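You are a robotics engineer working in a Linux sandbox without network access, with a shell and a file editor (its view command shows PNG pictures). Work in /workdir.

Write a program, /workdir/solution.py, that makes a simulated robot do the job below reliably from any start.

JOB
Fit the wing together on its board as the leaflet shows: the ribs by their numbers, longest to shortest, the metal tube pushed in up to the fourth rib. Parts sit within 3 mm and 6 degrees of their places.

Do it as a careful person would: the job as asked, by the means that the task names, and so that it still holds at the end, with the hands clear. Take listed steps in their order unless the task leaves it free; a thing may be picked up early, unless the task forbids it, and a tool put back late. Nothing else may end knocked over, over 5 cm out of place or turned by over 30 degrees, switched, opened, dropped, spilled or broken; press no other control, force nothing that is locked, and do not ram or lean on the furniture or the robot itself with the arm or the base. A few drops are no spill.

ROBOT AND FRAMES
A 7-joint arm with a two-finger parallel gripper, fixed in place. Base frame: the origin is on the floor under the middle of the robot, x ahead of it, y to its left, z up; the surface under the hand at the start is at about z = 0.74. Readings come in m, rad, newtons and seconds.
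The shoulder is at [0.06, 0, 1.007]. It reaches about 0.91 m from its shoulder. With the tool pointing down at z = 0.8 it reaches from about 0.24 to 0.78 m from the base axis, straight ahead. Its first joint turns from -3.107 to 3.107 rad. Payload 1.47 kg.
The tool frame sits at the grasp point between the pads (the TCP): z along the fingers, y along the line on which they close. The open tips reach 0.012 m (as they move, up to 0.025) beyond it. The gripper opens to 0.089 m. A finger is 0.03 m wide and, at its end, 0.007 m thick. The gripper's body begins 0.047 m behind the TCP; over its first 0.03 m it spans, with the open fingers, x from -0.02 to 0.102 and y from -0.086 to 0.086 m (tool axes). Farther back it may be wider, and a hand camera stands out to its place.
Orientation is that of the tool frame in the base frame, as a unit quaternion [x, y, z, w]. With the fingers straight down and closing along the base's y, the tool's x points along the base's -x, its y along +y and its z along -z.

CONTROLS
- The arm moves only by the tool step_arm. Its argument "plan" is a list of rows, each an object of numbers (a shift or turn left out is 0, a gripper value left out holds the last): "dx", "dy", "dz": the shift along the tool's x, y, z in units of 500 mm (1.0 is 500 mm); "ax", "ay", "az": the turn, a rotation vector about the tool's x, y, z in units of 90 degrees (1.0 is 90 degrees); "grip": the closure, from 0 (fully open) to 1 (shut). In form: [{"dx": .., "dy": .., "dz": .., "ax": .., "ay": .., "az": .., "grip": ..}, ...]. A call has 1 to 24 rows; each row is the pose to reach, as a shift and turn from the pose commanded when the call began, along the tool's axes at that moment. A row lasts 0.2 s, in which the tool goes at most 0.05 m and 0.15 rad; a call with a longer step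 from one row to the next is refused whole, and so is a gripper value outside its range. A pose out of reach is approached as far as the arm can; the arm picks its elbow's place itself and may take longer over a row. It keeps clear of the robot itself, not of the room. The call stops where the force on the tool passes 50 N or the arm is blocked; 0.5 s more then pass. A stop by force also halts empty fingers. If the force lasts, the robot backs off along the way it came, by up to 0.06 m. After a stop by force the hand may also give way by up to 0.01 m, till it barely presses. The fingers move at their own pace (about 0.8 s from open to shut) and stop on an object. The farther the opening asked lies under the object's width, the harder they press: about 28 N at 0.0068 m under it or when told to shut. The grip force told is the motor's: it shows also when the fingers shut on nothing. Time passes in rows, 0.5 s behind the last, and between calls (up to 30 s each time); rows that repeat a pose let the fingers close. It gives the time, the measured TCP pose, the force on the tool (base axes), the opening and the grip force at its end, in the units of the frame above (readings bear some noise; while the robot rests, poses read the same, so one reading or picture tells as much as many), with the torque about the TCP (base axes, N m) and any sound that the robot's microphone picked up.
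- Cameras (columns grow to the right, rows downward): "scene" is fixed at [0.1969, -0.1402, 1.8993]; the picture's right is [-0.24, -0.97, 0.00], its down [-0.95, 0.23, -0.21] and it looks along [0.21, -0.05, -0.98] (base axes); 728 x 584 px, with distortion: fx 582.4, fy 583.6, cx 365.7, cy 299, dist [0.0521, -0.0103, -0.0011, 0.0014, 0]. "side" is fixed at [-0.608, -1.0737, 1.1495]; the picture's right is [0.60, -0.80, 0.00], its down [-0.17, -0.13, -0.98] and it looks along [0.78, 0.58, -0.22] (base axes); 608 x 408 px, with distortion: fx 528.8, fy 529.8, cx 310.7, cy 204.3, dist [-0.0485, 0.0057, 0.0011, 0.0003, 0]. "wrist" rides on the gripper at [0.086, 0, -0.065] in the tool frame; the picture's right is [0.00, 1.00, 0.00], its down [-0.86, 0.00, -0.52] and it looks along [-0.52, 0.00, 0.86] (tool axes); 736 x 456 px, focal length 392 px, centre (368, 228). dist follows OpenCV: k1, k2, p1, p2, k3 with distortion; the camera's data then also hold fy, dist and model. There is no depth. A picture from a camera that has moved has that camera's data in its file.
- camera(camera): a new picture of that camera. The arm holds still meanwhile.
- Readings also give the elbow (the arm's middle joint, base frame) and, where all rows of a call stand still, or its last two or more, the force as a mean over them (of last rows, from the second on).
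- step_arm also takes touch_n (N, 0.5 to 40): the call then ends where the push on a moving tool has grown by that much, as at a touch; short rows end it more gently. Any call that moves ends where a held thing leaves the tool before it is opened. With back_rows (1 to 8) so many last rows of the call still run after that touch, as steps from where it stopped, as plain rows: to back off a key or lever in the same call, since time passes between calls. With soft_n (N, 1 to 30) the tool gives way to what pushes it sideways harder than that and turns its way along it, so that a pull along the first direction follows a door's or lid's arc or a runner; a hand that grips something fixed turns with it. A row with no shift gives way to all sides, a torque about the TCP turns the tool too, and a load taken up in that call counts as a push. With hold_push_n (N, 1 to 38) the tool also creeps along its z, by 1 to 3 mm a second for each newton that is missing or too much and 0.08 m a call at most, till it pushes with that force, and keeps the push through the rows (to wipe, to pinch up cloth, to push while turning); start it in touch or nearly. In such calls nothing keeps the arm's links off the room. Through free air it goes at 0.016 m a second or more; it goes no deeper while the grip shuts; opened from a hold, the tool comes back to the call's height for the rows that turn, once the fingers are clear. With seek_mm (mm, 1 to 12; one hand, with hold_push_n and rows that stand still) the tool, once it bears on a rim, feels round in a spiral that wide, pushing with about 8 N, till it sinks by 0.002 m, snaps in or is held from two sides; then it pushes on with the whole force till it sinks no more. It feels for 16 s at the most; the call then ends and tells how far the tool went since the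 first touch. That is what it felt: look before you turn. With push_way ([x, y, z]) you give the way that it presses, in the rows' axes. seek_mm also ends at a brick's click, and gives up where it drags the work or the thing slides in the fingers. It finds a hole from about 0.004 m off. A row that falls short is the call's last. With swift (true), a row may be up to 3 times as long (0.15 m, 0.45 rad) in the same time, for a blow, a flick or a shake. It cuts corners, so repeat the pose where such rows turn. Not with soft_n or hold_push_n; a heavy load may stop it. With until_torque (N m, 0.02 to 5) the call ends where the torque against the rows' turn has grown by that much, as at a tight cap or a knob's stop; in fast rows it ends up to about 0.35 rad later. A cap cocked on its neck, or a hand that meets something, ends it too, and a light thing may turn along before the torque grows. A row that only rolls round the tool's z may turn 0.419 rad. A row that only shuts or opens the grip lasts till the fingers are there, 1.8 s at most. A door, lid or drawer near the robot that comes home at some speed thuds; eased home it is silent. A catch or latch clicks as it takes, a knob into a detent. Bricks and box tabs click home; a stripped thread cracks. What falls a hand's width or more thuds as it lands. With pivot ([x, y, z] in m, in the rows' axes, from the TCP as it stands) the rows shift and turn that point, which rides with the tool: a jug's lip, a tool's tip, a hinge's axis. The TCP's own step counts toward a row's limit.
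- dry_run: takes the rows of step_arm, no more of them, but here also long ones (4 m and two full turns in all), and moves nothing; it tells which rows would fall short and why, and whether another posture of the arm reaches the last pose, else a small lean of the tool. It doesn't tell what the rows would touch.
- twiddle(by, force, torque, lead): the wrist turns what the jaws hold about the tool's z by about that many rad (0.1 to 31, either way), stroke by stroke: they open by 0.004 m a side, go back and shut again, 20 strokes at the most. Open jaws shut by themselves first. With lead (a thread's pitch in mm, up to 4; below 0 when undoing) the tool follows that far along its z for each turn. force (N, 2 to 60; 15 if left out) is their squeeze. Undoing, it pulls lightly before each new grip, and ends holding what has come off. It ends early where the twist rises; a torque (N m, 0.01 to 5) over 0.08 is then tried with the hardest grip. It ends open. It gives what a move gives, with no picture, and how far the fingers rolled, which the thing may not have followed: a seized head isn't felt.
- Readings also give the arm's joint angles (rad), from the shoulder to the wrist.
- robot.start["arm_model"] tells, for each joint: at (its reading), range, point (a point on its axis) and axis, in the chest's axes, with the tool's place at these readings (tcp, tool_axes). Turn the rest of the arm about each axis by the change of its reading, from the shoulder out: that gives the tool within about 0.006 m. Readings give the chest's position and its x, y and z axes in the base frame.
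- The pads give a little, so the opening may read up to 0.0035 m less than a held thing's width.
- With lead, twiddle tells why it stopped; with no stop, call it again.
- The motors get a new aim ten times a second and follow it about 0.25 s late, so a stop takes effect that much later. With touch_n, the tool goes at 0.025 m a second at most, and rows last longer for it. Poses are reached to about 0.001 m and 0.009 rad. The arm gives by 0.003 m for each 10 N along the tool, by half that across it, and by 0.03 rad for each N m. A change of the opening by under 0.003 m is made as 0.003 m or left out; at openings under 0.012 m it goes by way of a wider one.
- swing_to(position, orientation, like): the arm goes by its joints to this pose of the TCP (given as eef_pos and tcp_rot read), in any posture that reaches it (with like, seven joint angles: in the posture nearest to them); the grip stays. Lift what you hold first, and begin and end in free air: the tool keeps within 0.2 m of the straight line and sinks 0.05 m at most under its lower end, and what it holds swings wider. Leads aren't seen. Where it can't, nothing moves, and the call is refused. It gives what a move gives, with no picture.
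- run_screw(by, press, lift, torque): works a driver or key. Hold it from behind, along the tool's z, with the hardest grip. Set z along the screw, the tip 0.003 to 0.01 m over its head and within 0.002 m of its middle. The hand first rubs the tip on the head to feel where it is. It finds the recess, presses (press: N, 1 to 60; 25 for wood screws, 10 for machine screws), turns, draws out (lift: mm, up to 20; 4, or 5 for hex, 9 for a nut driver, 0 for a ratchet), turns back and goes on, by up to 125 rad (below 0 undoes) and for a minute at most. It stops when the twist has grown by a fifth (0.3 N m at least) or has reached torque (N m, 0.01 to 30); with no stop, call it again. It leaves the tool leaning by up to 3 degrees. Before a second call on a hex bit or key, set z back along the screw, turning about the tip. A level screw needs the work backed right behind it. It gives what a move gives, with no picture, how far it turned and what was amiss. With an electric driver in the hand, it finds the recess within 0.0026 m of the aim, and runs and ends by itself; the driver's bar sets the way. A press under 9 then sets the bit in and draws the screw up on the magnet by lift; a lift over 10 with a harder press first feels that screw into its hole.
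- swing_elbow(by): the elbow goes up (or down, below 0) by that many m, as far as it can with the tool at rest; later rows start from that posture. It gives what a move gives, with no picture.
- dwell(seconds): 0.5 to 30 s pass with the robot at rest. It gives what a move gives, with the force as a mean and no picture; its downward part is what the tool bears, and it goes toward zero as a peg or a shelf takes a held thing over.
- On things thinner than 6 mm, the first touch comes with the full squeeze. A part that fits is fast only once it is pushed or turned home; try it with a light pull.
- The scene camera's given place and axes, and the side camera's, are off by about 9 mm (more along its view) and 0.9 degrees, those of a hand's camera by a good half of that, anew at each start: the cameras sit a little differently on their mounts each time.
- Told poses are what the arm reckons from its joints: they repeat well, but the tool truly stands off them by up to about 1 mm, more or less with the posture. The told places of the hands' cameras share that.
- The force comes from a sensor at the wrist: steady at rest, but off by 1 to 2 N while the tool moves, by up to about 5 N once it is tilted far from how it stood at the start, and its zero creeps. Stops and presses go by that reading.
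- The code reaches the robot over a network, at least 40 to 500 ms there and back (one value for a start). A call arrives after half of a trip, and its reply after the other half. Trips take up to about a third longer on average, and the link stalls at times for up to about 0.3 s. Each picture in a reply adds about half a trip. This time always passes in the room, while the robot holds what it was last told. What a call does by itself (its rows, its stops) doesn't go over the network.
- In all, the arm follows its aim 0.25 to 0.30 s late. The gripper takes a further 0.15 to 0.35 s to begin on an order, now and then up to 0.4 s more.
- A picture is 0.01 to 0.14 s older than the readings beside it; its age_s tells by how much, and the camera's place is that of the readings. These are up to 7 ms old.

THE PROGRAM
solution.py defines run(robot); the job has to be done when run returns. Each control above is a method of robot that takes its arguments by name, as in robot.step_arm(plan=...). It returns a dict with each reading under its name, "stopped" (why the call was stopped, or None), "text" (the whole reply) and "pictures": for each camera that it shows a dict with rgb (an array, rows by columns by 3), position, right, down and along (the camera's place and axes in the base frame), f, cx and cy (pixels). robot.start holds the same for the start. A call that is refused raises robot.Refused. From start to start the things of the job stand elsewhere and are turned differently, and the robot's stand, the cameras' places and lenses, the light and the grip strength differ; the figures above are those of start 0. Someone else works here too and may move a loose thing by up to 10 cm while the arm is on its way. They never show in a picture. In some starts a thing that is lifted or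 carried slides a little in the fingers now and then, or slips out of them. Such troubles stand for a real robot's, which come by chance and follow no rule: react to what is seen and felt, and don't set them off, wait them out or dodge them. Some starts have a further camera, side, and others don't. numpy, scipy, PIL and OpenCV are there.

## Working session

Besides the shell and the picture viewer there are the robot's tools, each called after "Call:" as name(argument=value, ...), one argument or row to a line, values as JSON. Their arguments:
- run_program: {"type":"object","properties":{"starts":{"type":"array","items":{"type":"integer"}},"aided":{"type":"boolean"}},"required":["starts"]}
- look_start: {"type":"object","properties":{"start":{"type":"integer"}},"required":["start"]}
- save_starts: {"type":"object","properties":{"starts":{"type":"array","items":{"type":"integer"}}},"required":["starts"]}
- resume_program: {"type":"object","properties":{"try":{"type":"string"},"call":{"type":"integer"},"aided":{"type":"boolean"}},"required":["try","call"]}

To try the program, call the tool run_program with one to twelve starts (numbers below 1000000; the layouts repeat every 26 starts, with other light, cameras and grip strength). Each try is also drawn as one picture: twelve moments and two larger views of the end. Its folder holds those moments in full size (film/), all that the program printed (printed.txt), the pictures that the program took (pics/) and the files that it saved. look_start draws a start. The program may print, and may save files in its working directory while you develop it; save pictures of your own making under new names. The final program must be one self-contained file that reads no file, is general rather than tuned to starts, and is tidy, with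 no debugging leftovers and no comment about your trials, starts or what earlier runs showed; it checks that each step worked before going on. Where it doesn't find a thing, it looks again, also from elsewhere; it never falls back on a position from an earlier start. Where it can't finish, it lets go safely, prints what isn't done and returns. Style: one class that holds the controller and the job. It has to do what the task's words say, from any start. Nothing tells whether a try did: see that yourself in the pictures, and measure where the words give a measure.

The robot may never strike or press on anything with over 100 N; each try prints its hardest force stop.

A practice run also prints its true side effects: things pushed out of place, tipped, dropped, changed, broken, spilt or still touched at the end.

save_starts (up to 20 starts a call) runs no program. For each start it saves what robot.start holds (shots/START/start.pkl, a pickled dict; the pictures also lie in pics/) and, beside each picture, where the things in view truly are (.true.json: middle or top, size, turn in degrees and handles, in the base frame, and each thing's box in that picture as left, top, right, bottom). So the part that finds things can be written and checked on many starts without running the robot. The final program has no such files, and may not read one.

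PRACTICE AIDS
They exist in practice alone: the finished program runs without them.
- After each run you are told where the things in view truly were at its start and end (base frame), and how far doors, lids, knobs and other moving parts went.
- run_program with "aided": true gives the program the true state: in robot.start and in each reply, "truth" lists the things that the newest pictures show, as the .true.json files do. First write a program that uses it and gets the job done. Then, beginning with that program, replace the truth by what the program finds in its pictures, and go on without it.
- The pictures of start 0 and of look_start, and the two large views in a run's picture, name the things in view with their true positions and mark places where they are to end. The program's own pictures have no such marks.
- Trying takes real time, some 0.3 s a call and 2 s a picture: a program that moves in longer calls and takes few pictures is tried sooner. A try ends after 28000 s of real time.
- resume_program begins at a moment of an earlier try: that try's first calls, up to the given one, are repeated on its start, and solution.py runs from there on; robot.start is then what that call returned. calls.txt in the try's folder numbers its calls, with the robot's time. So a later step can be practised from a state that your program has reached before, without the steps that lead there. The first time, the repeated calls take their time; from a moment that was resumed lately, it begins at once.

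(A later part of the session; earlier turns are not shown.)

```bash
cd /workdir && cat build.sh && wc -l src/*.py && cat src/a_geometry.py src/b_vision.py
```

```text
cd /workdir && cat src/a_geometry.py src/b_vision.py src/c_find.py src/d_robot.py src/x_dev.py > solution.py && python -m pyflakes solution.py 2>/dev/null; python -c "import ast;ast.parse(open('/workdir/solution.py').read())"
  334 src/a_geometry.py
  249 src/b_vision.py
  276 src/c_find.py
  632 src/d_robot.py
  100 src/x_dev.py
   21 src/y_exp.py
   96 src/y_phys.py
   59 src/y_survey.py
 1767 total
"""Assembles the glider wing on its building board.

Lengths are in mm and poses are 4 x 4 matrices.  The board's frame has its origin in the middle
of the top face, x (u) from root to tip and y (v) toward the leading edge.  A part's frame has
its origin in the middle of its underside, x along it and y across it, where the fingers close.
"""
from copy import copy
from itertools import product
from types import SimpleNamespace

import cv2
import numpy as np
from scipy.spatial.transform import Rotation

TABLE_Z = 740.0
BOARD_Z = 760.0
RACK_Z = 744.0
REST_Z = 752.0
SHOULDER = np.array([60.0, 0.0, 1007.0])
FULL_OPENING = 88.9
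CAMERA_TILT = 0.5429
CRUISE_Z = 865.0
TIPPING = 1.134
ATTEMPTS = 10
LOOKOUTS = ((425, 20), (320, -110), (0, 60), (620, 160), (560, -140), (380, 260), (-425, 20), (-320, -110), (0, -120),
            (-600, 120))


# ---------------------------------------------------------------- poses

def pose(x=0.0, y=0.0, z=0.0, yaw=0.0, pitch=0.0, roll=0.0):
    matrix = np.eye(4)
    matrix[:3, :3] = Rotation.from_euler('ZYX', [yaw, pitch, roll]).as_matrix()
    matrix[:3, 3] = x, y, z
    return matrix


def twist(step):
    """The pose made of a shift (mm) and a rotation vector (mrad)."""
    matrix = np.eye(4)
    matrix[:3, :3] = cv2.Rodrigues(np.array(step[3:], float) / 1000)[0]
    matrix[:3, 3] = step[:3]
    return matrix


def untwist(matrix):
    return np.r_[matrix[:3, 3], Rotation.from_matrix(matrix[:3, :3]).as_rotvec() * 1000]


def inverse(matrix):
    result = np.eye(4)
    result[:3, :3] = matrix[:3, :3].T
    result[:3, 3] = -matrix[:3, :3].T @ matrix[:3, 3]
    return result


def apply(matrix, points):
    return np.asarray(points, float) @ matrix[:3, :3].T + matrix[:3, 3]


def shifted(matrix, step):
    result = matrix.copy()
    result[:3, 3] += step
    return result


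def raised(matrix, height):
    return shifted(matrix, (0, 0, height))


def wrap(angle):
    return (angle + np.pi) % (2 * np.pi) - np.pi


def heading_of(matrix):
    return np.arctan2(matrix[1, 0], matrix[0, 0])


def bearing_of(point):
    return np.arctan2(point[1] - SHOULDER[1], point[0] - SHOULDER[0])


def aligned(matrix, other):
    """A pose, turned end for end if that makes it head the same way as another."""
    return matrix @ pose(yaw=np.pi * (matrix[:3, 0] @ other[:3, 0] < 0))


def hand(point, heading, lean=0.0, roll=0.0):
    """The tool pointing down, its camera toward heading and its fingers leaning that way."""
    return pose(*point, heading, -lean, np.pi + roll)


def fingertip(opening):
    """How far the fingertips reach beyond the TCP."""
    return np.sqrt(55.0 ** 2 - (35.465 - (FULL_OPENING - opening) / 2) ** 2) - 30.0


CAMERA = pose(86, 0, -65, 0, -CAMERA_TILT) @ pose(yaw=np.pi / 2)
HAND = np.array([(0, 0, 25), (115, 25, -60), (115, -25, -60), (115, 0, -110), (0, 70, -50), (0, -70, -50),
                 (0, 0, -150), (0, 0, -300)])


def aimed(tool, point, distance):
    """The tool's pose, shifted so that the camera looks straight at a point."""
    return shifted(tool, point - apply(tool @ CAMERA, (0, 0, distance)))


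def viewpoint(point, distance, heading, lean):
    return aimed(hand(point, heading, lean), point, distance)


def strain(tool):
    """How hard a pose is for the arm: 0 when easy, over 1 at the end of its reach or of its wrist's turn."""
    wrist = apply(tool, (0, 0, -247)) - SHOULDER
    axial = wrist @ tool[:3, 2]
    stretch = np.hypot(axial, np.sqrt(wrist @ wrist - axial ** 2) - 76)
    turn = abs(wrap(heading_of(tool) - bearing_of(tool[:3, 3])))
    return max(0.0, (stretch - 600) / 40, (230 - stretch) / 40, (turn - 2.3) / 0.6) ** 2 + 10 * (stretch > 644)


def path(start, end, stride):
    """Poses from start to end, a row apart, turning the way that the wrist's last joint allows."""
    ends = []
    for matrix in (start, end):
        yaw, pitch, roll = Rotation.from_matrix(matrix[:3, :3]).as_euler('ZYX')
        bearing = bearing_of(matrix[:3, 3])
        ends.append(np.r_[matrix[:3, 3], bearing + wrap(yaw - bearing), pitch, roll % (2 * np.pi)])
    change = ends[1] - ends[0]
    turn = abs(change[3]) * 0.4 + np.linalg.norm(change[3:]) * 0.6 + np.linalg.norm(change[4:]) * 0.5
    count = int(np.ceil(max(np.linalg.norm(change[:3]) / stride, turn / 0.14, 1e-6)))
    return [pose(*(ends[0] + change * (k + 1) / count)) for k in range(count)]


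def trail(start, targets, stride):
    """Poses from start through all targets."""
    poses = [start]
    for target in targets:
        if np.abs(target - poses[-1]).max() > 1e-6:
            poses += path(poses[-1], target, stride)
    return poses[1:] or [start]


def nearest_on_path(poses, point):
    """The pose along a path of poses that lies nearest to a point."""
    options = []
    for start, end in zip(poses, poses[1:]):
        step = untwist(inverse(start) @ end)
        share = apply(inverse(start), point) @ step[:3] / max(step[:3] @ step[:3], 1e-9)
        options.append(start @ twist(step * np.clip(share, 0, 1)))
    return min(options, key=lambda option: np.linalg.norm(option[:3, 3] - point))


# ---------------------------------------------------------------- shapes

def prism(outline, axis, low, high, spacing=2.5):
    """A polygon drawn out along an axis, with sample points on all its edges."""
    outline = np.array(outline, float)
    sides = np.roll(outline, -1, 0) - outline
    turn = np.sign(np.sum(outline[:, 0] * sides[:, 1] - outline[:, 1] * sides[:, 0]))
    normals = np.insert(turn * sides[:, ::-1] * [1, -1], axis, 0, 1)
    normals /= np.linalg.norm(normals, axis=1)[:, None]
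    near, far = np.insert(outline, axis, low, 1), np.insert(outline, axis, high, 1)
    cap = np.eye(3)[axis]
    faces, samples = [near, far], []
    for i in range(len(outline)):
        j = (i + 1) % len(outline)
        faces.append(np.array([near[i], near[j], far[j], far[i]]))
        for a, b, first, second in ((near[i], near[j], normals[i], -cap), (far[i], far[j], normals[i], cap),
                                    (near[i], far[i], normals[i], normals[i - 1])):
            length = np.linalg.norm(b - a)
            count = max(1, round(length / (spacing if length > 30 else spacing / 2)) - 1)
            for share in (np.arange(count) + 1) / (count + 1):
                samples.append([a + (b - a) * share, (b - a) / length, first, second])
    return SimpleNamespace(faces=faces, samples=np.array(samples), corners=np.vstack([near, far]))


def moved(shape, matrix):
    samples = shape.samples @ matrix[:3, :3].T
    samples[:, 0] += matrix[:3, 3]
    return SimpleNamespace(faces=[apply(matrix, face) for face in shape.faces], samples=samples,
                           corners=apply(matrix, shape.corners))


def joined(shapes):
    return SimpleNamespace(faces=[face for shape in shapes for face in shape.faces],
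                           samples=np.vstack([shape.samples for shape in shapes]),
                           corners=np.vstack([shape.corners for shape in shapes]))


def slot(middle, width, mouth, floor):
    """Corners of a square slot, from low x to high x."""
    a, b = middle - width / 2, middle + width / 2
    return [(a, mouth), (a, floor), (b, floor), (b, mouth)]


def chord(u):
    return 190 - 6 * (u + 159) / 44


def spar_shape(height, sweep):
    top = []
    for x in np.arange(-154, 155, 44) / np.cos(sweep):
        top += [(x - 3.1, height), (x - 2.2, height - 2), (x - 2.2, height / 2),
                (x + 2.2, height / 2), (x + 2.2, height - 2), (x + 3.1, height)]
    bottom = [(-166, 0)] + slot(-44, 9.2, 0, 3) + [(168, 0)]
    return prism(bottom + [(168, height)] + top[::-1] + [(-166, height)], 1, -2, 2)


def rib_top(c, x):
    s = ((c - 34) / 2 + 10.65 - x) / c
    return 1.4 * c * (0.2969 * np.sqrt(s) - 0.126 * s - 0.3516 * s ** 2 + 0.2843 * s ** 3 - 0.1015 * s ** 4)


def rib_shape(c):
    half, main = (c - 34) / 2, 0.22 * c - 6.35
    notch, floor = main + 20, rib_top(c, main + 20) - 9
    bottom = [(-half, 0)] + slot(main - 0.4 * c, 4.8, 0, 6) + slot(main, 4.6, 0, 7) + [(half, 0)]
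    nose = [(x, rib_top(c, x)) for x in np.linspace(half, notch + 4.2, 4)]
    dip = [(notch + 3.25, floor + 7), (notch + 3.25, floor), (notch - 3.25, floor), (notch - 3.25, floor + 7.5)]
    back = [(x, rib_top(c, x)) for x in np.linspace(notch - 4.2, -half, 13)]
    return prism(bottom + nose + dip + back, 1, -2, 2)


def tip_shape(low=0.0):
    flat = slot(-32.6, 5.4, 15, 2.5) + slot(26.1, 4.6, 15, 2.5) + slot(46.1, 7.5, 15, 6)
    arc = [(55.25, 15), (55.1, 9), (54, 4.4), (52, 0.6), (48, -3.5), (44, -6.25), (40, -8.3), (30, -11.6),
           (20, -13.55), (10, -14.65)]
    return prism(flat + arc + [(0, -15)] + [(-x, y) for x, y in arc[::-1]], 2, low, 16)


def box_outline(width, height):
    return [(-width / 2, 0), (width / 2, 0), (width / 2, height), (-width / 2, height)]


def make_part(name, kind, body, place, tips, spots, rolls=(), face=None):
    """A part with its place on the board.

    tips is the height above its underside to which the fingertips go, spots are the points along it where
    the fingers find room at that place, and rolls are the angles by which it can fall over.
    """
    length, width, height = np.ptp(body.corners, axis=0)
    part = SimpleNamespace(name=name, kind=kind, material=kind, body=body, shape=face or body, place=place,
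                           length=length, width=width, height=height, roll=0.0, offset=np.eye(4),
                           tips=tips, spots={spot: abs(spot - spots[0]) / 150 for spot in spots}, crowding={},
                           balance=0.05 * length * (kind == 'rib'), crosswise=False,
                           pose=None, last_seen=None, blocked=[], fitted=False)
    part.fallen = [posture_of(part, roll) for roll in np.radians(rolls)]
    return part


def resting(body, roll):
    """The pose that rolls a body and lays it centred on the plane z = 0."""
    _, y, z = apply(pose(roll=roll), body.corners).T
    return pose(0, -(y.min() + y.max()) / 2, -z.min(), roll=roll)


def posture_of(part, roll):
    """A part that has rolled by an angle, as a part of its own; its place is where it can be laid down."""
    posture = copy(part)
    posture.roll, posture.offset, posture.tips = roll, resting(part.body, roll), None
    posture.body = posture.shape = moved(part.body, posture.offset)
    _, posture.width, posture.height = np.ptp(posture.body.corners, axis=0)
    posture.spots = {part.balance + step: abs(step) / 100 + 2 * (abs(step) > 9)
                     for step in range(-168, 169, 8 if part.kind == 'rib' else 24)
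                     if abs(part.balance + step) < part.length / 2 + 5}
    if part.kind == 'spar':
        posture.material = 'rib'
    elif part.kind == 'rib' and roll:
        side, (u, v, _) = 2 * np.sign(roll), part.place[:3, 3]
        posture.shape = moved(prism(part.body.faces[0][:, ::2], 1, side - 0.01, side + 0.01), posture.offset)
        posture.material, posture.place = 'face', pose(np.clip(u + 8, -140, 146), v, 13, np.pi / 2)
    elif part.kind != 'rib':
        posture.crosswise, posture.place = True, pose(-5, -7, 12.6, -np.pi / 2, 0.0296)
        posture.spots = {135: 0, -135: 0, 150: 0.3, -150: 0.3, 0: 4}
    return posture


def section(part, spot):
    """The middle and the width of a part where the fingers close on it, and the height that their tips go to."""
    x, y, z = part.body.samples[:, 0].T
    near = abs(x - spot) < 15
    y, z = y[near], z[near]
    tips = z.min() - 1 if np.ptp(y) > 10 else max(z.min() - 1, z.max() - 14)
    return (y.min() + y.max()) / 2, np.ptp(y), tips if part.tips is None else part.tips


def make_parts():
    """The parts in the leaflet's order."""
    nose = prism([(-4.5, 0), (3, 0), (4.5, 2), (4.5, 5.5), (1.8, 10.2), (-4.5, 14)], 0, -167, 167)
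    wedge = prism([(11, 0), (11, 8), (-11, 4), (-11, 0)], 0, -167, 167)
    tube = prism([(4 * np.cos(a), 4 + 4 * np.sin(a)) for a in np.arange(16) * np.pi / 8], 0, -85, 85)
    spar_spots, edge_spots = (0, -18, 24, 55, -72, 80, -103, 103), (0, -24, 24, -55, 55, -80, 80, -103, 103)
    ribs = [make_part(f'rib {i + 1}', 'rib', rib_shape(chord(u)), pose(u, 46.35 - 0.22 * chord(u), 0, np.pi / 2),
                      7, (max(0, 10 - 3 * i), -6), (90, -90, 50, -50)) for i, u in enumerate(range(-159, 150, 44))]
    return [
        make_part('main spar', 'spar', spar_shape(14, 0), pose(-5, 40), 4, spar_spots, (90, -90)),
        make_part('rear spar', 'spar', spar_shape(12, 0.05449), pose(-5, -27.6, 0, 0.05449), 3.5, spar_spots, (90, -90)),
        make_part('leading edge', 'edge', nose, pose(-5, 82.82, 0, -0.03816), 0.5, edge_spots, (90, -120)),
        make_part('trailing edge', 'edge', wedge, pose(-5, -70.68, 0, 0.09787), -1.2, edge_spots, (90, -90)),
        *ribs,
        make_part('carbon spar', 'carbon', prism(box_outline(6, 9), 0, -160, 160), pose(-5, 60, 12.5, 0, 0.021),
                  2, (0, -44, 44, -88, 88), (90,)),
        make_part('tip block', 'tip', tip_shape(), pose(166.7, 13.9, 0, np.pi / 2), 11, (0,), face=tip_shape(15.99)),
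        make_part('tube', 'tube', tube, pose(-114, 13, 8), -1, (-28, -12))]


def jig_blocks(parts):
    """The orange blocks that are glued to the board."""
    def block(length, top, at):
        return moved(prism([(0, 0), (5, 0), (5, top), (1.5, top), (0, top - 1.5)], 0, -length / 2, length / 2), at)

    blocks = []
    for part in parts[:4]:
        top = 7 if part.height > 10 else 4.5
        for x in np.array([-132, 132]) / part.place[0, 0]:
            for turn in (0, np.pi):
                blocks.append(block(12, top, part.place @ pose(x, yaw=turn) @ pose(y=part.width / 2 + 0.35)))
        if part.kind == 'spar':
            blocks.append(moved(prism(box_outline(16, 2.6), 0, -4, 4), part.place @ pose(-44)))
        else:
            for turn in (-np.pi / 2, np.pi / 2):
                blocks.append(block(part.width, top, part.place @ pose(yaw=turn) @ pose(y=167.5)))
    return blocks + [block(16, 7, pose(182.4, 14, 0, -np.pi / 2))]


def plan_lines():
    """Sample points and directions on the lines that are printed on the board."""
    ends = [((u, 40 + 0.28 * chord(u), 0), (u, 40 - 0.72 * chord(u), 0)) for u in range(-159, 150, 44)]
    ends += [((-170, 40 + k * chord(-170), 0), (160, 40 + k * chord(160), 0)) for k in (0, -0.4, 0.28, -0.72)]
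    samples = []
    for a, b in np.array(ends, float):
        length = np.linalg.norm(b - a)
        samples += [[a + (b - a) * s / length - [0, 0.17, 0], (b - a) / length] for s in np.arange(1.5, length, 3)]
    return np.array(samples)


# ---------------------------------------------------------------- pictures

TABLE_TINT = np.array([-0.28, -0.21])


def tint_of(colours):
    """Log ratios of red and of blue to green."""
    logs = np.log(colours + 4)
    return logs[..., 0] - logs[..., 1], logs[..., 2] - logs[..., 1]


def white_balance(rgb):
    """Gains that give the green table its true tint, or None if the picture shows no table."""
    colours = cv2.blur(rgb, (5, 5))[::4, ::4].reshape(-1, 3).astype(np.float32)
    red, blue = tint_of(colours)
    green = (red < -0.06) & (blue < -0.08) & (red + blue < -0.33) & (colours[:, 1] > 40)
    if green.mean() < 0.05:
        return None
    shift = TABLE_TINT - [np.median(red[green]), np.median(blue[green])]
    return np.exp([shift[0], 0, shift[1]]).astype(np.float32)


def is_table(colours):
    red, blue = tint_of(colours)
    return (red < -0.1) & (blue < -0.05) & (colours[..., 1] > 12)


def is_paper(colours, white):
    """Whether colours can be those of the board's paper, which looks warmer in the shade of wood."""
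    red, blue = tint_of(colours)
    level = colours[..., 1] / white
    return (red - blue < np.interp(level, (0.3, 0.75), (0.42, 0.19))) & (red > -0.13) & (level > 0.2)


def is_kind(colours, kind, white):
    """Whether colours can be those of a part of this kind."""
    red, blue = tint_of(colours)
    if kind == 'sheet':
        return is_paper(colours, white)
    if kind == 'block':
        return (red > 0.3) & (red - blue > 0.7)
    if kind == 'tip':
        return (red > 0.5) & (blue > -0.4) & (colours[..., 0] > 0.25 * white)
    if kind == 'carbon':
        return (red > -0.1) & (red - blue < 0.2) & (colours[..., 1] < 0.55 * white)
    if kind == 'tube':
        return (red > -0.1) & (red - blue < 0.2)
    if kind == 'face':
        return (red > 0) & (red < 0.26) & (red - blue > 0.25) & (colours[..., 1] > 0.45 * white)
    if kind == 'edge':
        return (red > -0.04) & (red < 0.3) & (red - blue > 0.12) & (colours[..., 1] > 0.2 * white)
    return (red > 0.02) & (red < 0.62) & (red - blue > 0.25)


def make_view(picture, position, opening, gains):
    """A picture with the tool's pose; the picture's axes tell the tool's turn more finely than the readings."""
    axes = Rotation.from_matrix(np.array([picture['right'], picture['down'], picture['along']]).T).as_matrix()
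    tool = pose(*position)
    tool[:3, :3] = axes @ CAMERA[:3, :3].T
    rgb = np.asarray(picture['rgb']).astype(np.float32)
    image = rgb * gains
    burnt = (rgb[..., 0] > 248) & (image[..., 2] < 0.85 * image[..., 1])
    image[burnt, 0] = np.maximum(image[burnt, 0], 1.08 * image[burnt, 1])
    table = is_table(cv2.blur(image, (3, 3)))
    white = min(250.0, 1.75 * np.median(image[..., 1][table])) if table.mean() > 0.01 else 200.0
    return SimpleNamespace(image=image, camera=tool @ CAMERA, tool=tool, opening=opening, white=white,
                           focal=picture['f'], centre=np.array([picture['cx'], picture['cy']]) - 0.5)


def project(view, points):
    """Pixels of points that are given in the camera's frame."""
    return points[..., :2] / np.maximum(points[..., 2:], 5) * view.focal + view.centre


def paint(view, shape, relation, scale=1):
    """The mask of a shape whose pose in the camera's frame is relation."""
    mask = np.zeros(np.array(view.image.shape[:2]) * scale, np.uint8)
    for face in shape.faces:
        points = apply(relation, face)
        if points[:, 2].min() < 10:
            points = clip_near(points)
        if len(points):
            pixels = (project(view, points) + 0.5) * scale - 0.5
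            cv2.fillPoly(mask, [np.round(pixels * 16).astype(np.int32)], 1, shift=4)
    return mask


def clip_near(points, near=10):
    kept = []
    for a, b in zip(points, np.roll(points, -1, 0)):
        if a[2] >= near:
            kept.append(a)
        if (a[2] >= near) != (b[2] >= near):
            kept.append(a + (b - a) * (near - a[2]) / (b[2] - a[2]))
    return np.array(kept)


def unhidden(view, mount):
    """The mask of the pixels that the fingers leave free."""
    end, half = fingertip(view.opening), view.opening / 2
    fingers = [prism([(side * half, end), (side * (half + 7.5), end), (side * (half + 9), end - 17),
                      (side * (half + 13), end - 17), (side * (half + 24), end - 70), (side * half, end - 70)],
                     0, -15.5, 15.5, 50) for side in (-1, 1)]
    mask = paint(view, joined(fingers), inverse(CAMERA @ mount))
    mask[[0, -1]] = 0
    free = cv2.dilate(mask, np.ones((9, 9), np.uint8)) == 0
    free[:2], free[-2:], free[:, :2], free[:, -2:] = False, False, False, False
    return free


def read_mask(mask, pixels):
    """A mask's values at pixels; False outside the picture."""
    cells = np.round(pixels).astype(int)
    inside = (cells >= 0).all(-1) & (cells < mask.shape[::-1]).all(-1)
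    cells = np.where(inside[..., None], cells, 0)
    return inside & (mask[cells[..., 1], cells[..., 0]] > 0)


def read_image(view, pixels):
    pixels = pixels.astype(np.float32)
    return cv2.remap(view.image, pixels[..., 0], pixels[..., 1], cv2.INTER_LINEAR, borderMode=cv2.BORDER_REPLICATE)


def crosswise(view, points, directions, relation):
    """Pixels of points on edges, and unit vectors across those edges in the picture."""
    pixels = project(view, apply(relation, points))
    along = project(view, apply(relation, points + 0.1 * directions)) - pixels
    along /= np.linalg.norm(along, axis=1)[:, None] + 1e-12
    return pixels, along[:, ::-1] * [1, -1]


def outline(view, shape, relation):
    """The visible points of a shape's outline: in its frame, as pixels, and their outward normals."""
    eye = inverse(relation)[:3, 3]
    points, directions, first, second = shape.samples.transpose(1, 0, 2)
    rim = ((eye - points) * first).sum(1) * ((eye - points) * second).sum(1) < 0
    rim &= apply(relation, points)[:, 2] > 20
    points = points[rim]
    pixels, normals = crosswise(view, points, directions[rim], relation)
    mask = paint(view, shape, relation, 2)
    ahead, behind = (read_mask(mask, (pixels + side * normals) * 2 + 0.5) for side in (1.2, -1.2))
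    normals[ahead] *= -1
    keep = (ahead != behind) & read_mask(view.free, pixels)
    return points[keep], pixels[keep], normals[keep]


def profiles(view, pixels, normals, offsets, spread=1):
    """Colours along the normals, and whether the fingers leave them free."""
    spots = pixels[:, None] + normals[:, None] * offsets[:, None]
    sideways = (normals[:, ::-1] * [1, -1])[:, None]
    colours = np.mean([read_image(view, spots + k * sideways) for k in range(-spread, spread + 1)], 0)
    return colours, read_mask(view.free, spots)


NO_MARKS = np.zeros((0, 3)), np.zeros((0, 2)), np.zeros((0, 2))


def contrast(inner, outer):
    """Weights that tell two lights apart, mainly by tint, as shading changes their brightness."""
    change, mean = outer - inner, outer + inner
    share = (change * mean).sum(-1, keepdims=True) / ((mean * mean).sum(-1, keepdims=True) + 1e-12)
    weights = change - 0.96 * share * mean
    return weights, np.maximum((weights * change).sum(-1), 1e-12)


def outline_marks(view, shape, kind, relation, reach):
    """Points of a shape's outline, each with the nearest place where the picture shows that outline."""
    points, pixels, normals = outline(view, shape, relation)
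    if not len(points):
        return NO_MARKS
    offsets = np.arange(-reach - 4, reach + 4.1, 0.5)
    colours, free = profiles(view, pixels, normals, offsets)
    body = is_kind(colours, kind, view.white) & free
    if kind == 'tip':
        ground = colours[..., 0] - colours[..., 1] < 0.15 * view.white
    elif kind == 'face':
        ground = ~body
    elif kind == 'sheet':
        ground = is_table(colours) | is_kind(colours, 'rib', view.white)
    else:
        ground = is_table(colours) | is_paper(colours, view.white) & read_mask(view.board, pixels)[:, None]
        if kind in ('carbon', 'tube'):
            ground |= is_kind(colours, 'rib', view.white)
        else:
            body &= ~ground
    ground &= free & ~body
    light = (colours / 255) ** 2.2
    at = np.arange(8, len(offsets) - 8)
    steep = contrast(np.roll(light, 2, 1), np.roll(light, -2, 1))[1]
    edge = (steep[:, at] >= steep[:, at - 1]) & (steep[:, at] > steep[:, at + 1])
    edge &= steep[:, at] > 0.12 * contrast(light[:, at - 6], light[:, at + 6])[1]
    edge &= (ground[:, at + 4] | ground[:, at + 7]) & (body[:, at - 3] | body[:, at - 6]) & ~ground[:, at - 3]
    found = edge.any(1)
    best = at[np.where(edge, np.abs(offsets[at]), np.inf).argmin(1)][found]
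    window = np.take_along_axis(light[found], (best[:, None] + np.arange(-5, 6))[..., None], 1)
    inner, outer = window[:, :2].mean(1), window[:, -2:].mean(1)
    weights, total = contrast(inner, outer)
    level = ((window - inner[:, None]) * weights[:, None]).sum(2) / total[:, None]
    shift = offsets[best] - 2.75 + 0.5 * (1 - np.clip(2 * level - 0.5, 0, 1)).sum(1)
    return points[found], pixels[found] + normals[found] * shift[:, None], normals[found]


def line_marks(view, lines, relation, reach):
    """Points of the printed lines, each with the place where the picture shows a line."""
    pixels, normals = crosswise(view, lines[:, 0], lines[:, 1], relation)
    keep = read_mask(view.free, pixels) & (apply(relation, lines[:, 0])[:, 2] > 20)
    if not keep.any():
        return NO_MARKS
    points, pixels, normals = lines[keep, 0], pixels[keep], normals[keep]
    offsets = np.arange(-reach - 4, reach + 4.1, 0.5)
    colours, free = profiles(view, pixels, normals, offsets, 3)
    red = colours[..., 0]
    paper = is_paper(colours, view.white) & free
    depth = np.minimum(red[:, :-14], red[:, 14:]) - red[:, 7:-7]
    depth *= paper[:, :-14] & paper[:, 14:] & (np.abs(red[:, :-14] - red[:, 14:]) < 0.06 * view.white)
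    depth *= colours[:, 7:-7, 2] > red[:, 7:-7] - 0.04 * view.white
    best, rows = depth.argmax(1), np.arange(len(depth))
    window = np.take_along_axis(red, best[:, None] + np.arange(15), 1)
    ink = np.clip(np.linspace(window[:, 0], window[:, -1], 15, axis=1) - window, 0, None) ** 2
    shift = offsets[best] + 0.5 * (ink * np.arange(15)).sum(1) / (ink.sum(1) + 1e-6)
    found = depth[rows, best] > 0.03 * view.white
    return points[found], (pixels + normals * shift[:, None])[found], normals[found]


def adjust(views, relate, gauge, spreads, reaches):
    """Fits unknowns so that a model meets the pictures.

    relate(unknowns) gives the model's pose in each camera's frame, gauge(view, relation, reach) the marks,
    and spreads how far each unknown may be from zero.  Also returns how many marks agree.
    """
    spreads = np.array(spreads, float)
    unknowns = np.zeros(len(spreads))

    def misses(values):
        return np.concatenate([((project(view, apply(relation, points)) - pixels) * normals).sum(1)
                               for view, relation, (points, pixels, normals) in zip(views, relate(values), marks)])

    for reach in reaches:
        marks = [gauge(view, relation, reach) for view, relation in zip(views, relate(unknowns))]
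        now = misses(unknowns)
        slopes = np.array([misses(unknowns + step) - now for step in np.eye(len(spreads)) * 0.1]).T * 10
        step = np.zeros(len(spreads))
        for scale in np.geomspace(reach, reach / 5, 5):
            weighted = slopes.T / (1 + ((now + slopes @ step) / scale) ** 2)
            step = -np.linalg.solve(weighted @ slopes + np.diag(spreads ** -2), weighted @ now + unknowns / spreads ** 2)
        unknowns = unknowns + step
    return unknowns, int((np.abs(misses(unknowns)) < 1.0).sum())
```

```bash
cd /workdir && cat src/c_find.py
```

```text
# ---------------------------------------------------------------- finding things

def on_plane(view, pixels, height):
    """Where the rays through pixels meet a level plane."""
    rays = np.c_[(pixels - view.centre) / view.focal, np.ones(len(pixels))] @ view.camera[:3, :3].T
    return view.camera[:3, 3] + rays * ((height - view.camera[2, 3]) / np.minimum(rays[:, 2], -0.05))[:, None]


def match_blocks(view, blocks):
    """The board's rough pose from the pattern of its orange blocks, or None."""
    colours = cv2.blur(view.image, (2, 2))
    red, blue = tint_of(colours)
    orange = (red > 0.4) & (blue < -0.4) & (colours[..., 0] > 0.4 * view.white) & view.free
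    _, _, stats, middles = cv2.connectedComponentsWithStats(orange.astype(np.uint8))
    spots = on_plane(view, middles[stats[:, 4] >= 5][1:], BOARD_Z + 4)[:, :2]
    if not 6 <= len(spots) <= 120:
        return None
    spots = spots[:, 0] + 1j * spots[:, 1]
    model = np.array([complex(*block.corners.mean(0)[:2]) for block in blocks])
    best, result = 5.5, None
    for yaw in np.radians(np.arange(0, 360, 1.5)):
        shifts = (spots[:, None] - model * np.exp(1j * yaw))
        trials = shifts.ravel()
        scores = np.exp(-np.abs(shifts - trials[:, None, None]).min(2) ** 2 / 50).sum(1)
        if scores.max() > best:
            best, middle = scores.max(), trials[scores.argmax()]
            result = pose(middle.real, middle.imag, BOARD_Z, yaw)
    return result


def materials(view):
    """A map of the picture for each material: 1 where it shows, -1 where something else does, 0 where unknown."""
    colours = cv2.GaussianBlur(view.image, (0, 0), 0.7)
    table = is_table(colours) & view.free
    if table.mean() > 0.02:
        weight = cv2.blur(table.astype(np.float32), (81, 81))[..., None]
        light = cv2.blur(colours * table[..., None], (81, 81)) + 0.03 * np.median(colours[table], 0)
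        colours = colours * (weight + 0.03) / light * np.exp([TABLE_TINT[0], 0, TABLE_TINT[1]]) * 115
    red, blue = tint_of(colours)
    level, warmth = colours[..., 1] / 200, red - blue
    pale = (red > -0.11) & (blue < -0.14) & (warmth > 0.1) & (level > 0.6)
    grey = (red > -0.1) & (warmth < 0.23) & ~pale
    span = np.ones((int(16 * view.focal / (view.camera[2, 3] - BOARD_Z)) | 1,) * 2, np.uint8)
    beyond = cv2.morphologyEx((grey & view.free & (view.board == 0)).astype(np.uint8), cv2.MORPH_OPEN, span)
    beyond = cv2.morphologyEx(cv2.dilate(beyond, span), cv2.MORPH_CLOSE, span, iterations=3) > 0
    scarlet = (red > 0.5) & (blue > -0.48 * red) & (level > 0.08)
    wood = ((red > -0.02) & (warmth > 0.2) | pale) & (red < 0.72) & ~scarlet
    wood &= ~(is_paper(colours, 200) & (view.board > 0))
    masks = dict(rib=wood, edge=wood & (red < 0.19) & (level > 0.6) & (warmth < 0.8),
                 spar=wood & ((red > 0.16) | (level < 0.6)), face=wood & (red < 0.26) & (level > 0.5), tip=scarlet,
                 carbon=grey & (level < np.where(view.board, 0.4, 0.75)) | (level < 0.17) & (warmth < 0.4),
                 tube=grey & (level > 0.35) & (view.board == 0))
    return {kind: np.where(mask & ~beyond, 1, -1).astype(np.float32) * view.clear for kind, mask in masks.items()}


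def lay_flat(view, layer, height, cell):
    """A map of the picture as seen from above on a level plane, and the place of the map's middle."""
    middle = on_plane(view, view.centre[None], height)[0]
    half = int(min(1.15 * np.linalg.norm(middle - view.camera[:3, 3]), 500) / cell)
    grid = np.arange(-half, half + 1) * cell
    points = np.dstack([*np.meshgrid(grid, grid), np.zeros((len(grid),) * 2)]) + middle
    pixels = project(view, apply(view.seen, points)).astype(np.float32)
    return cv2.remap(layer, pixels[..., 0], pixels[..., 1], cv2.INTER_LINEAR), middle


def find_bars(view, layer, length, width, height, least, cell=2.0):
    """Poses of rectangles that are filled with a material and have little of it round them, best first."""
    flat, middle = lay_flat(view, layer, height, cell)
    half = len(flat) // 2
    inner = [int(size / cell) | 1 for size in (length - 4, width - 2)]
    boxes = [inner, (inner[0] + 14, inner[1]), (inner[0], inner[1] + 10), (inner[0], inner[1] + 14)]
    peaks = []
    for angle in np.arange(0, 180, 1.0 if length > 10 * width else 2.0):
        turned = cv2.warpAffine(flat, cv2.getRotationMatrix2D((half, half), angle, 1), flat.shape)
        bar, longer, wide, wider = (cv2.boxFilter(turned, -1, box, normalize=False) for box in boxes)
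        fill = bar / np.prod(inner)
        score = fill - 0.15 * (longer - bar) / (14 * inner[1]) - 0.4 * (wider - wide) / (4 * inner[0])
        score[fill < least] = 0
        while score.max() > least + 0.2:
            row, column = np.unravel_index(score.argmax(), score.shape)
            place = pose(*middle, np.radians(angle)) @ pose((column - half) * cell, (row - half) * cell)
            peaks.append((score[row, column], place))
            score[max(0, row - inner[1] - 4):row + inner[1] + 5] = 0
    found = []
    for _, place in sorted(peaks, key=lambda peak: -peak[0]):
        if not any(overlap(place, length, other, length, width + 12) for other in found):
            found.append(place)
    return found


def overlap(place, length, other, other_length, reach):
    """Whether a bar lies along another one, within a reach to either side."""
    x, y, _ = apply(inverse(other) @ place, np.outer(np.linspace(-0.5, 0.5, 9), (length, 0, 0))).T
    return ((abs(x) < other_length / 2) & (abs(y) < reach)).mean() > 0.3


def bar_size(part):
    """The rectangle that a part fills when seen from above."""
    if part.kind == 'tip':
        return 104, 24
    if part.material == 'face':
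        return part.length, 12
    return part.length, 22 if part.width > 20 else min(part.width, 6)


def fit(part, guess, views, spreads, reaches=(8, 4, 2.5, 2)):
    """The pose near a guess at which a part's outline meets the pictures, and how many of its points agree."""
    values, count = adjust(views, lambda x: [view.seen @ guess @ twist(x) for view in views],
                           lambda view, relation, reach: outline_marks(view, part.shape, part.material, relation, reach),
                           spreads, reaches)
    return guess @ twist(values), count


def cover(view, layer, shape, place):
    """The area of a shape's silhouette that shows a material, less the area that does not."""
    mask = paint(view, shape, view.seen @ place, 3)
    return float((cv2.resize(mask.astype(np.float32), layer.shape[::-1], interpolation=cv2.INTER_AREA) * layer).sum())


def likeness(view, layer, shape, place):
    """1 where a material fills a shape's silhouette and is nowhere round it, 0 where nothing sets it off."""
    mask = paint(view, shape, view.seen @ place)
    ring = cv2.dilate(mask, np.ones((9, 9), np.uint8)) > cv2.dilate(mask, np.ones((5, 5), np.uint8))
    if mask.sum() < 50 or not ring.any():
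        return 0.0
    return float(layer[mask > 0].mean() - layer[ring].mean()) / 2


def right_wood(part, view, place):
    """Tells the two spars apart: the main spar is of a yellower wood than the rear one."""
    inside = (cv2.erode(paint(view, part.shape, view.seen @ place), np.ones((3, 3), np.uint8)) > 0) & view.free
    if part.kind != 'spar' or not inside.any():
        return inside.any()
    red, blue = tint_of(view.image[inside])
    return (-np.median(blue) > 1.45 * np.median(red)) == (part.name == 'main spar')


def ends_show(view, part, place):
    """Whether both ends of a dark strip stand out against the paper."""
    points = [(side * (part.length / 2 + step), 0, part.height) for step in (-3, 3) for side in (-1, 1)]
    level = read_image(view, project(view, apply(view.seen @ place, points))[None])[0, :, 1]
    return (level[2:] > 1.25 * level[:2]).all()


def slid(view, place, height):
    """A pose moved along the camera's line of sight to another height."""
    eye, result = view.camera[:3, 3], place.copy()
    result[:3, 3] = eye + (place[:3, 3] - eye) * (height - eye[2]) / (place[2, 3] - eye[2])
    return result


def measure(part, guess, views, surfaces):
    """A part's pose from a wide and a close view; it is tried both ways round and on each surface."""
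    options = []
    for surface, turn in product(surfaces, (0,) if part.kind in ('carbon', 'tube') else (0, np.pi)):
        place = raised(slid(views[0], guess, surface + part.height / 2), -part.height / 2) @ pose(yaw=turn)
        if part.kind in ('spar', 'edge'):
            place, _ = fit(part, place, views, [4, 3, 4, 1, 40, 20], (14, 8, 4, 2.5))
            options.append(fit(part, place, views[1:], [2, 1, 1, 40 if part.kind == 'spar' else 1, 5, 5], (3, 2, 2)))
        else:
            place, _ = fit(part, place, views[1:], [4, 4, 0.01, 0.01, 0.01, 40], (14, 14, 8, 4, 2.5, 2))
            mismatch = np.linalg.norm((slid(views[0], guess, surface + part.height / 2) - place)[:2, 3])
            options.append((place, fit(part, place, views, [1, 1, 0.01, 0.01, 0.01, 5], (3, 2))[1] - 5 * mismatch))
    return max(options, key=lambda option: option[1])[0]


def roll_of(place):
    return np.arctan2(place[2, 1], place[2, 2])


def identify(parts, guess, views, surfaces):
    """The posture and pose that best explain a thing which may have fallen over or lie aslant.

    Also returns the share of its outline that the pictures bear out.
    """
    options = []
    for posture, surface, turn in product([p for part in parts for p in (part, *part.fallen)], surfaces, (0, np.pi)):
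        place = raised(slid(views[0], guess, surface + posture.height / 2), -posture.height / 2) @ pose(yaw=turn)
        roll = 200 if posture.material == 'face' else 5
        place, count = fit(posture, place, views, [4, 3, 4, roll, 40, 20], (14, 14, 8, 4, 2.5, 2))
        options.append((count * (abs(roll_of(place)) < 1.15), posture, place))
    count, posture, place = max(options, key=lambda option: option[0])
    return posture, place, count / max(1, sum(len(outline(view, posture.shape, view.seen @ place)[0]) for view in views))


def crowding(view, part, place, board):
    """For each spot along a part, the share of the room for the fingers that something else takes up."""
    shares = {}
    for spot in part.spots:
        middle, width, _ = section(part, spot)
        points = apply(place, [(spot + x, middle + side * (width / 2 + y), 0)
                               for x in range(-16, 17, 4) for y in (4, 7, 10, 14) for side in (-1, 1)])
        colours = read_image(view, project(view, apply(view.seen, points))[None])[0]
        u, v, z = apply(inverse(board), points).T
        beside_board = (abs(u) < 214) & (abs(v) < 121.5) & (z < -3)
        shares[spot] = 1 - ((is_table(colours) | is_paper(colours, view.white)) & ~beside_board).mean()
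    return shares


def clings(before, after, place, height):
    """Whether the wood beside a part has come along with it, when the part was lifted between two views."""
    points = apply(place, list(product(range(-140, 141, 2), (-34, -28, -22, -16, -10, 10, 16, 22, 28, 34), [0])))
    signs = []
    for view, lift in ((before, 0), (after, 0), (after, height)):
        pixels = project(view, apply(view.seen, points + (0, 0, lift))).astype(np.float32)[None]
        signs.append(cv2.remap(materials(view)['rib'], pixels[..., 0], pixels[..., 1], cv2.INTER_NEAREST)[0])
    was, stayed, came = np.array(signs)[:, np.all(signs, 0)]
    print('clings', (came != was).sum(), (stayed != was).sum(), len(was))  #DEV
    return 1.3 * (came != was).sum() + 8 < (stayed != was).sum()


def upright(part, place):
    """A fitted pose without its roll, which the fingers take out, and without a pitch that is mere noise."""
    yaw, pitch, _ = Rotation.from_matrix(place[:3, :3]).as_euler('ZYX')
    middle = pose(*apply(place, (0, 0, part.height / 2)), yaw, pitch if abs(pitch) > 0.015 else 0)
    return middle @ pose(z=-part.height / 2)


def as_gripped(part, posture, place):
    """The posture, with its pose, that the fingers will hold when they close on a part that lies so."""
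    if abs(roll_of(place)) > 0.25:
        roll = posture.roll + roll_of(place)
    elif posture.roll < -2 and place[2, 3] > BOARD_Z + 8:
        roll = -np.pi / 2
    else:
        posture.pose = upright(posture, place)
        return posture
    held = posture_of(part, roll)
    held.pose = place @ posture.offset @ inverse(held.offset)
    return held


def fit_rack(views, guess):
    """The rack's pose, and for each view a map of the wood that shows beyond its floor."""
    floor = SimpleNamespace(material='rib', shape=prism(box_outline(100, 4), 0, -106, 106))
    rack, _ = fit(floor, raised(guess, TABLE_Z - guess[2, 3]), views, [4, 4, 0.01, 0.01, 0.01, 30], (12, 6, 3, 2))
    return rack, [materials(view)['rib'] * (paint(view, floor.shape, view.seen @ rack) == 0) for view in views]


def read_rack(views, layers, rack, ribs):
    """The ribs that stand in the rack, each with its pose; they are told apart by their lengths."""
    scores, places = np.zeros((2, 8, len(ribs))), {}
    for way, slot_number, number in np.ndindex(scores.shape):
        guess = rack @ pose(26 * slot_number - 91, 0, RACK_Z - TABLE_Z, (way - 0.5) * np.pi)
        place, _ = fit(ribs[number], guess, views, [2, 1, 0.01, 0.01, 0.01, 8], (6, 2.5))
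        places[way, slot_number, number] = place
        scores[way, slot_number, number] = sum(cover(view, layer, ribs[number].shape, place)
                                               for view, layer in zip(views, layers))
    scores[scores.max(2).sum(1).argmax()] += 40
    found = []
    for slot_number in range(8):
        way, number = np.unravel_index(scores[:, slot_number].argmax(), (2, len(ribs)))
        if scores[way, slot_number, number] > 150:
            found.append((ribs[number], places[way, slot_number, number]))
    return found


def find_stray(views, layers, rack, rib, others):
    """The pose of a rib that stands anywhere in the rack among the others, or None."""
    layers = [layer * ~np.any([cv2.dilate(paint(view, other.shape, view.seen @ other.pose), np.ones((5, 5), np.uint8))
                               for other in others] + [0 * layer], 0) for view, layer in zip(views, layers)]
    steps = np.array(list(product(np.arange(-108, 109, 1.5), range(-54, 55, 3), [0]))) @ rack[:3, :3].T
    options = []
    for yaw in np.radians(np.arange(80, 101, 2.5)):
        place = rack @ pose(z=RACK_Z - TABLE_Z, yaw=yaw)
        points = apply(place, rib.shape.samples[::4, 0] * [0.98, 0, 0.9] + [0, 0, 1]) + steps[:, None]
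        scores = 0
        for view, layer in zip(views, layers):
            pixels = project(view, apply(view.seen, points)).astype(np.float32)
            scores += cv2.remap(layer, pixels[..., 0], pixels[..., 1], cv2.INTER_LINEAR).mean(1)
        options.append((scores.max(), shifted(place, steps[scores.argmax()])))
    score, place = max(options, key=lambda option: option[0])
    print('stray', round(float(score), 2))  #DEV
    return fit(rib, place, views, [3, 2, 1, 0.01, 10, 20], (6, 3, 2))[0] if score > 0.12 else None
```

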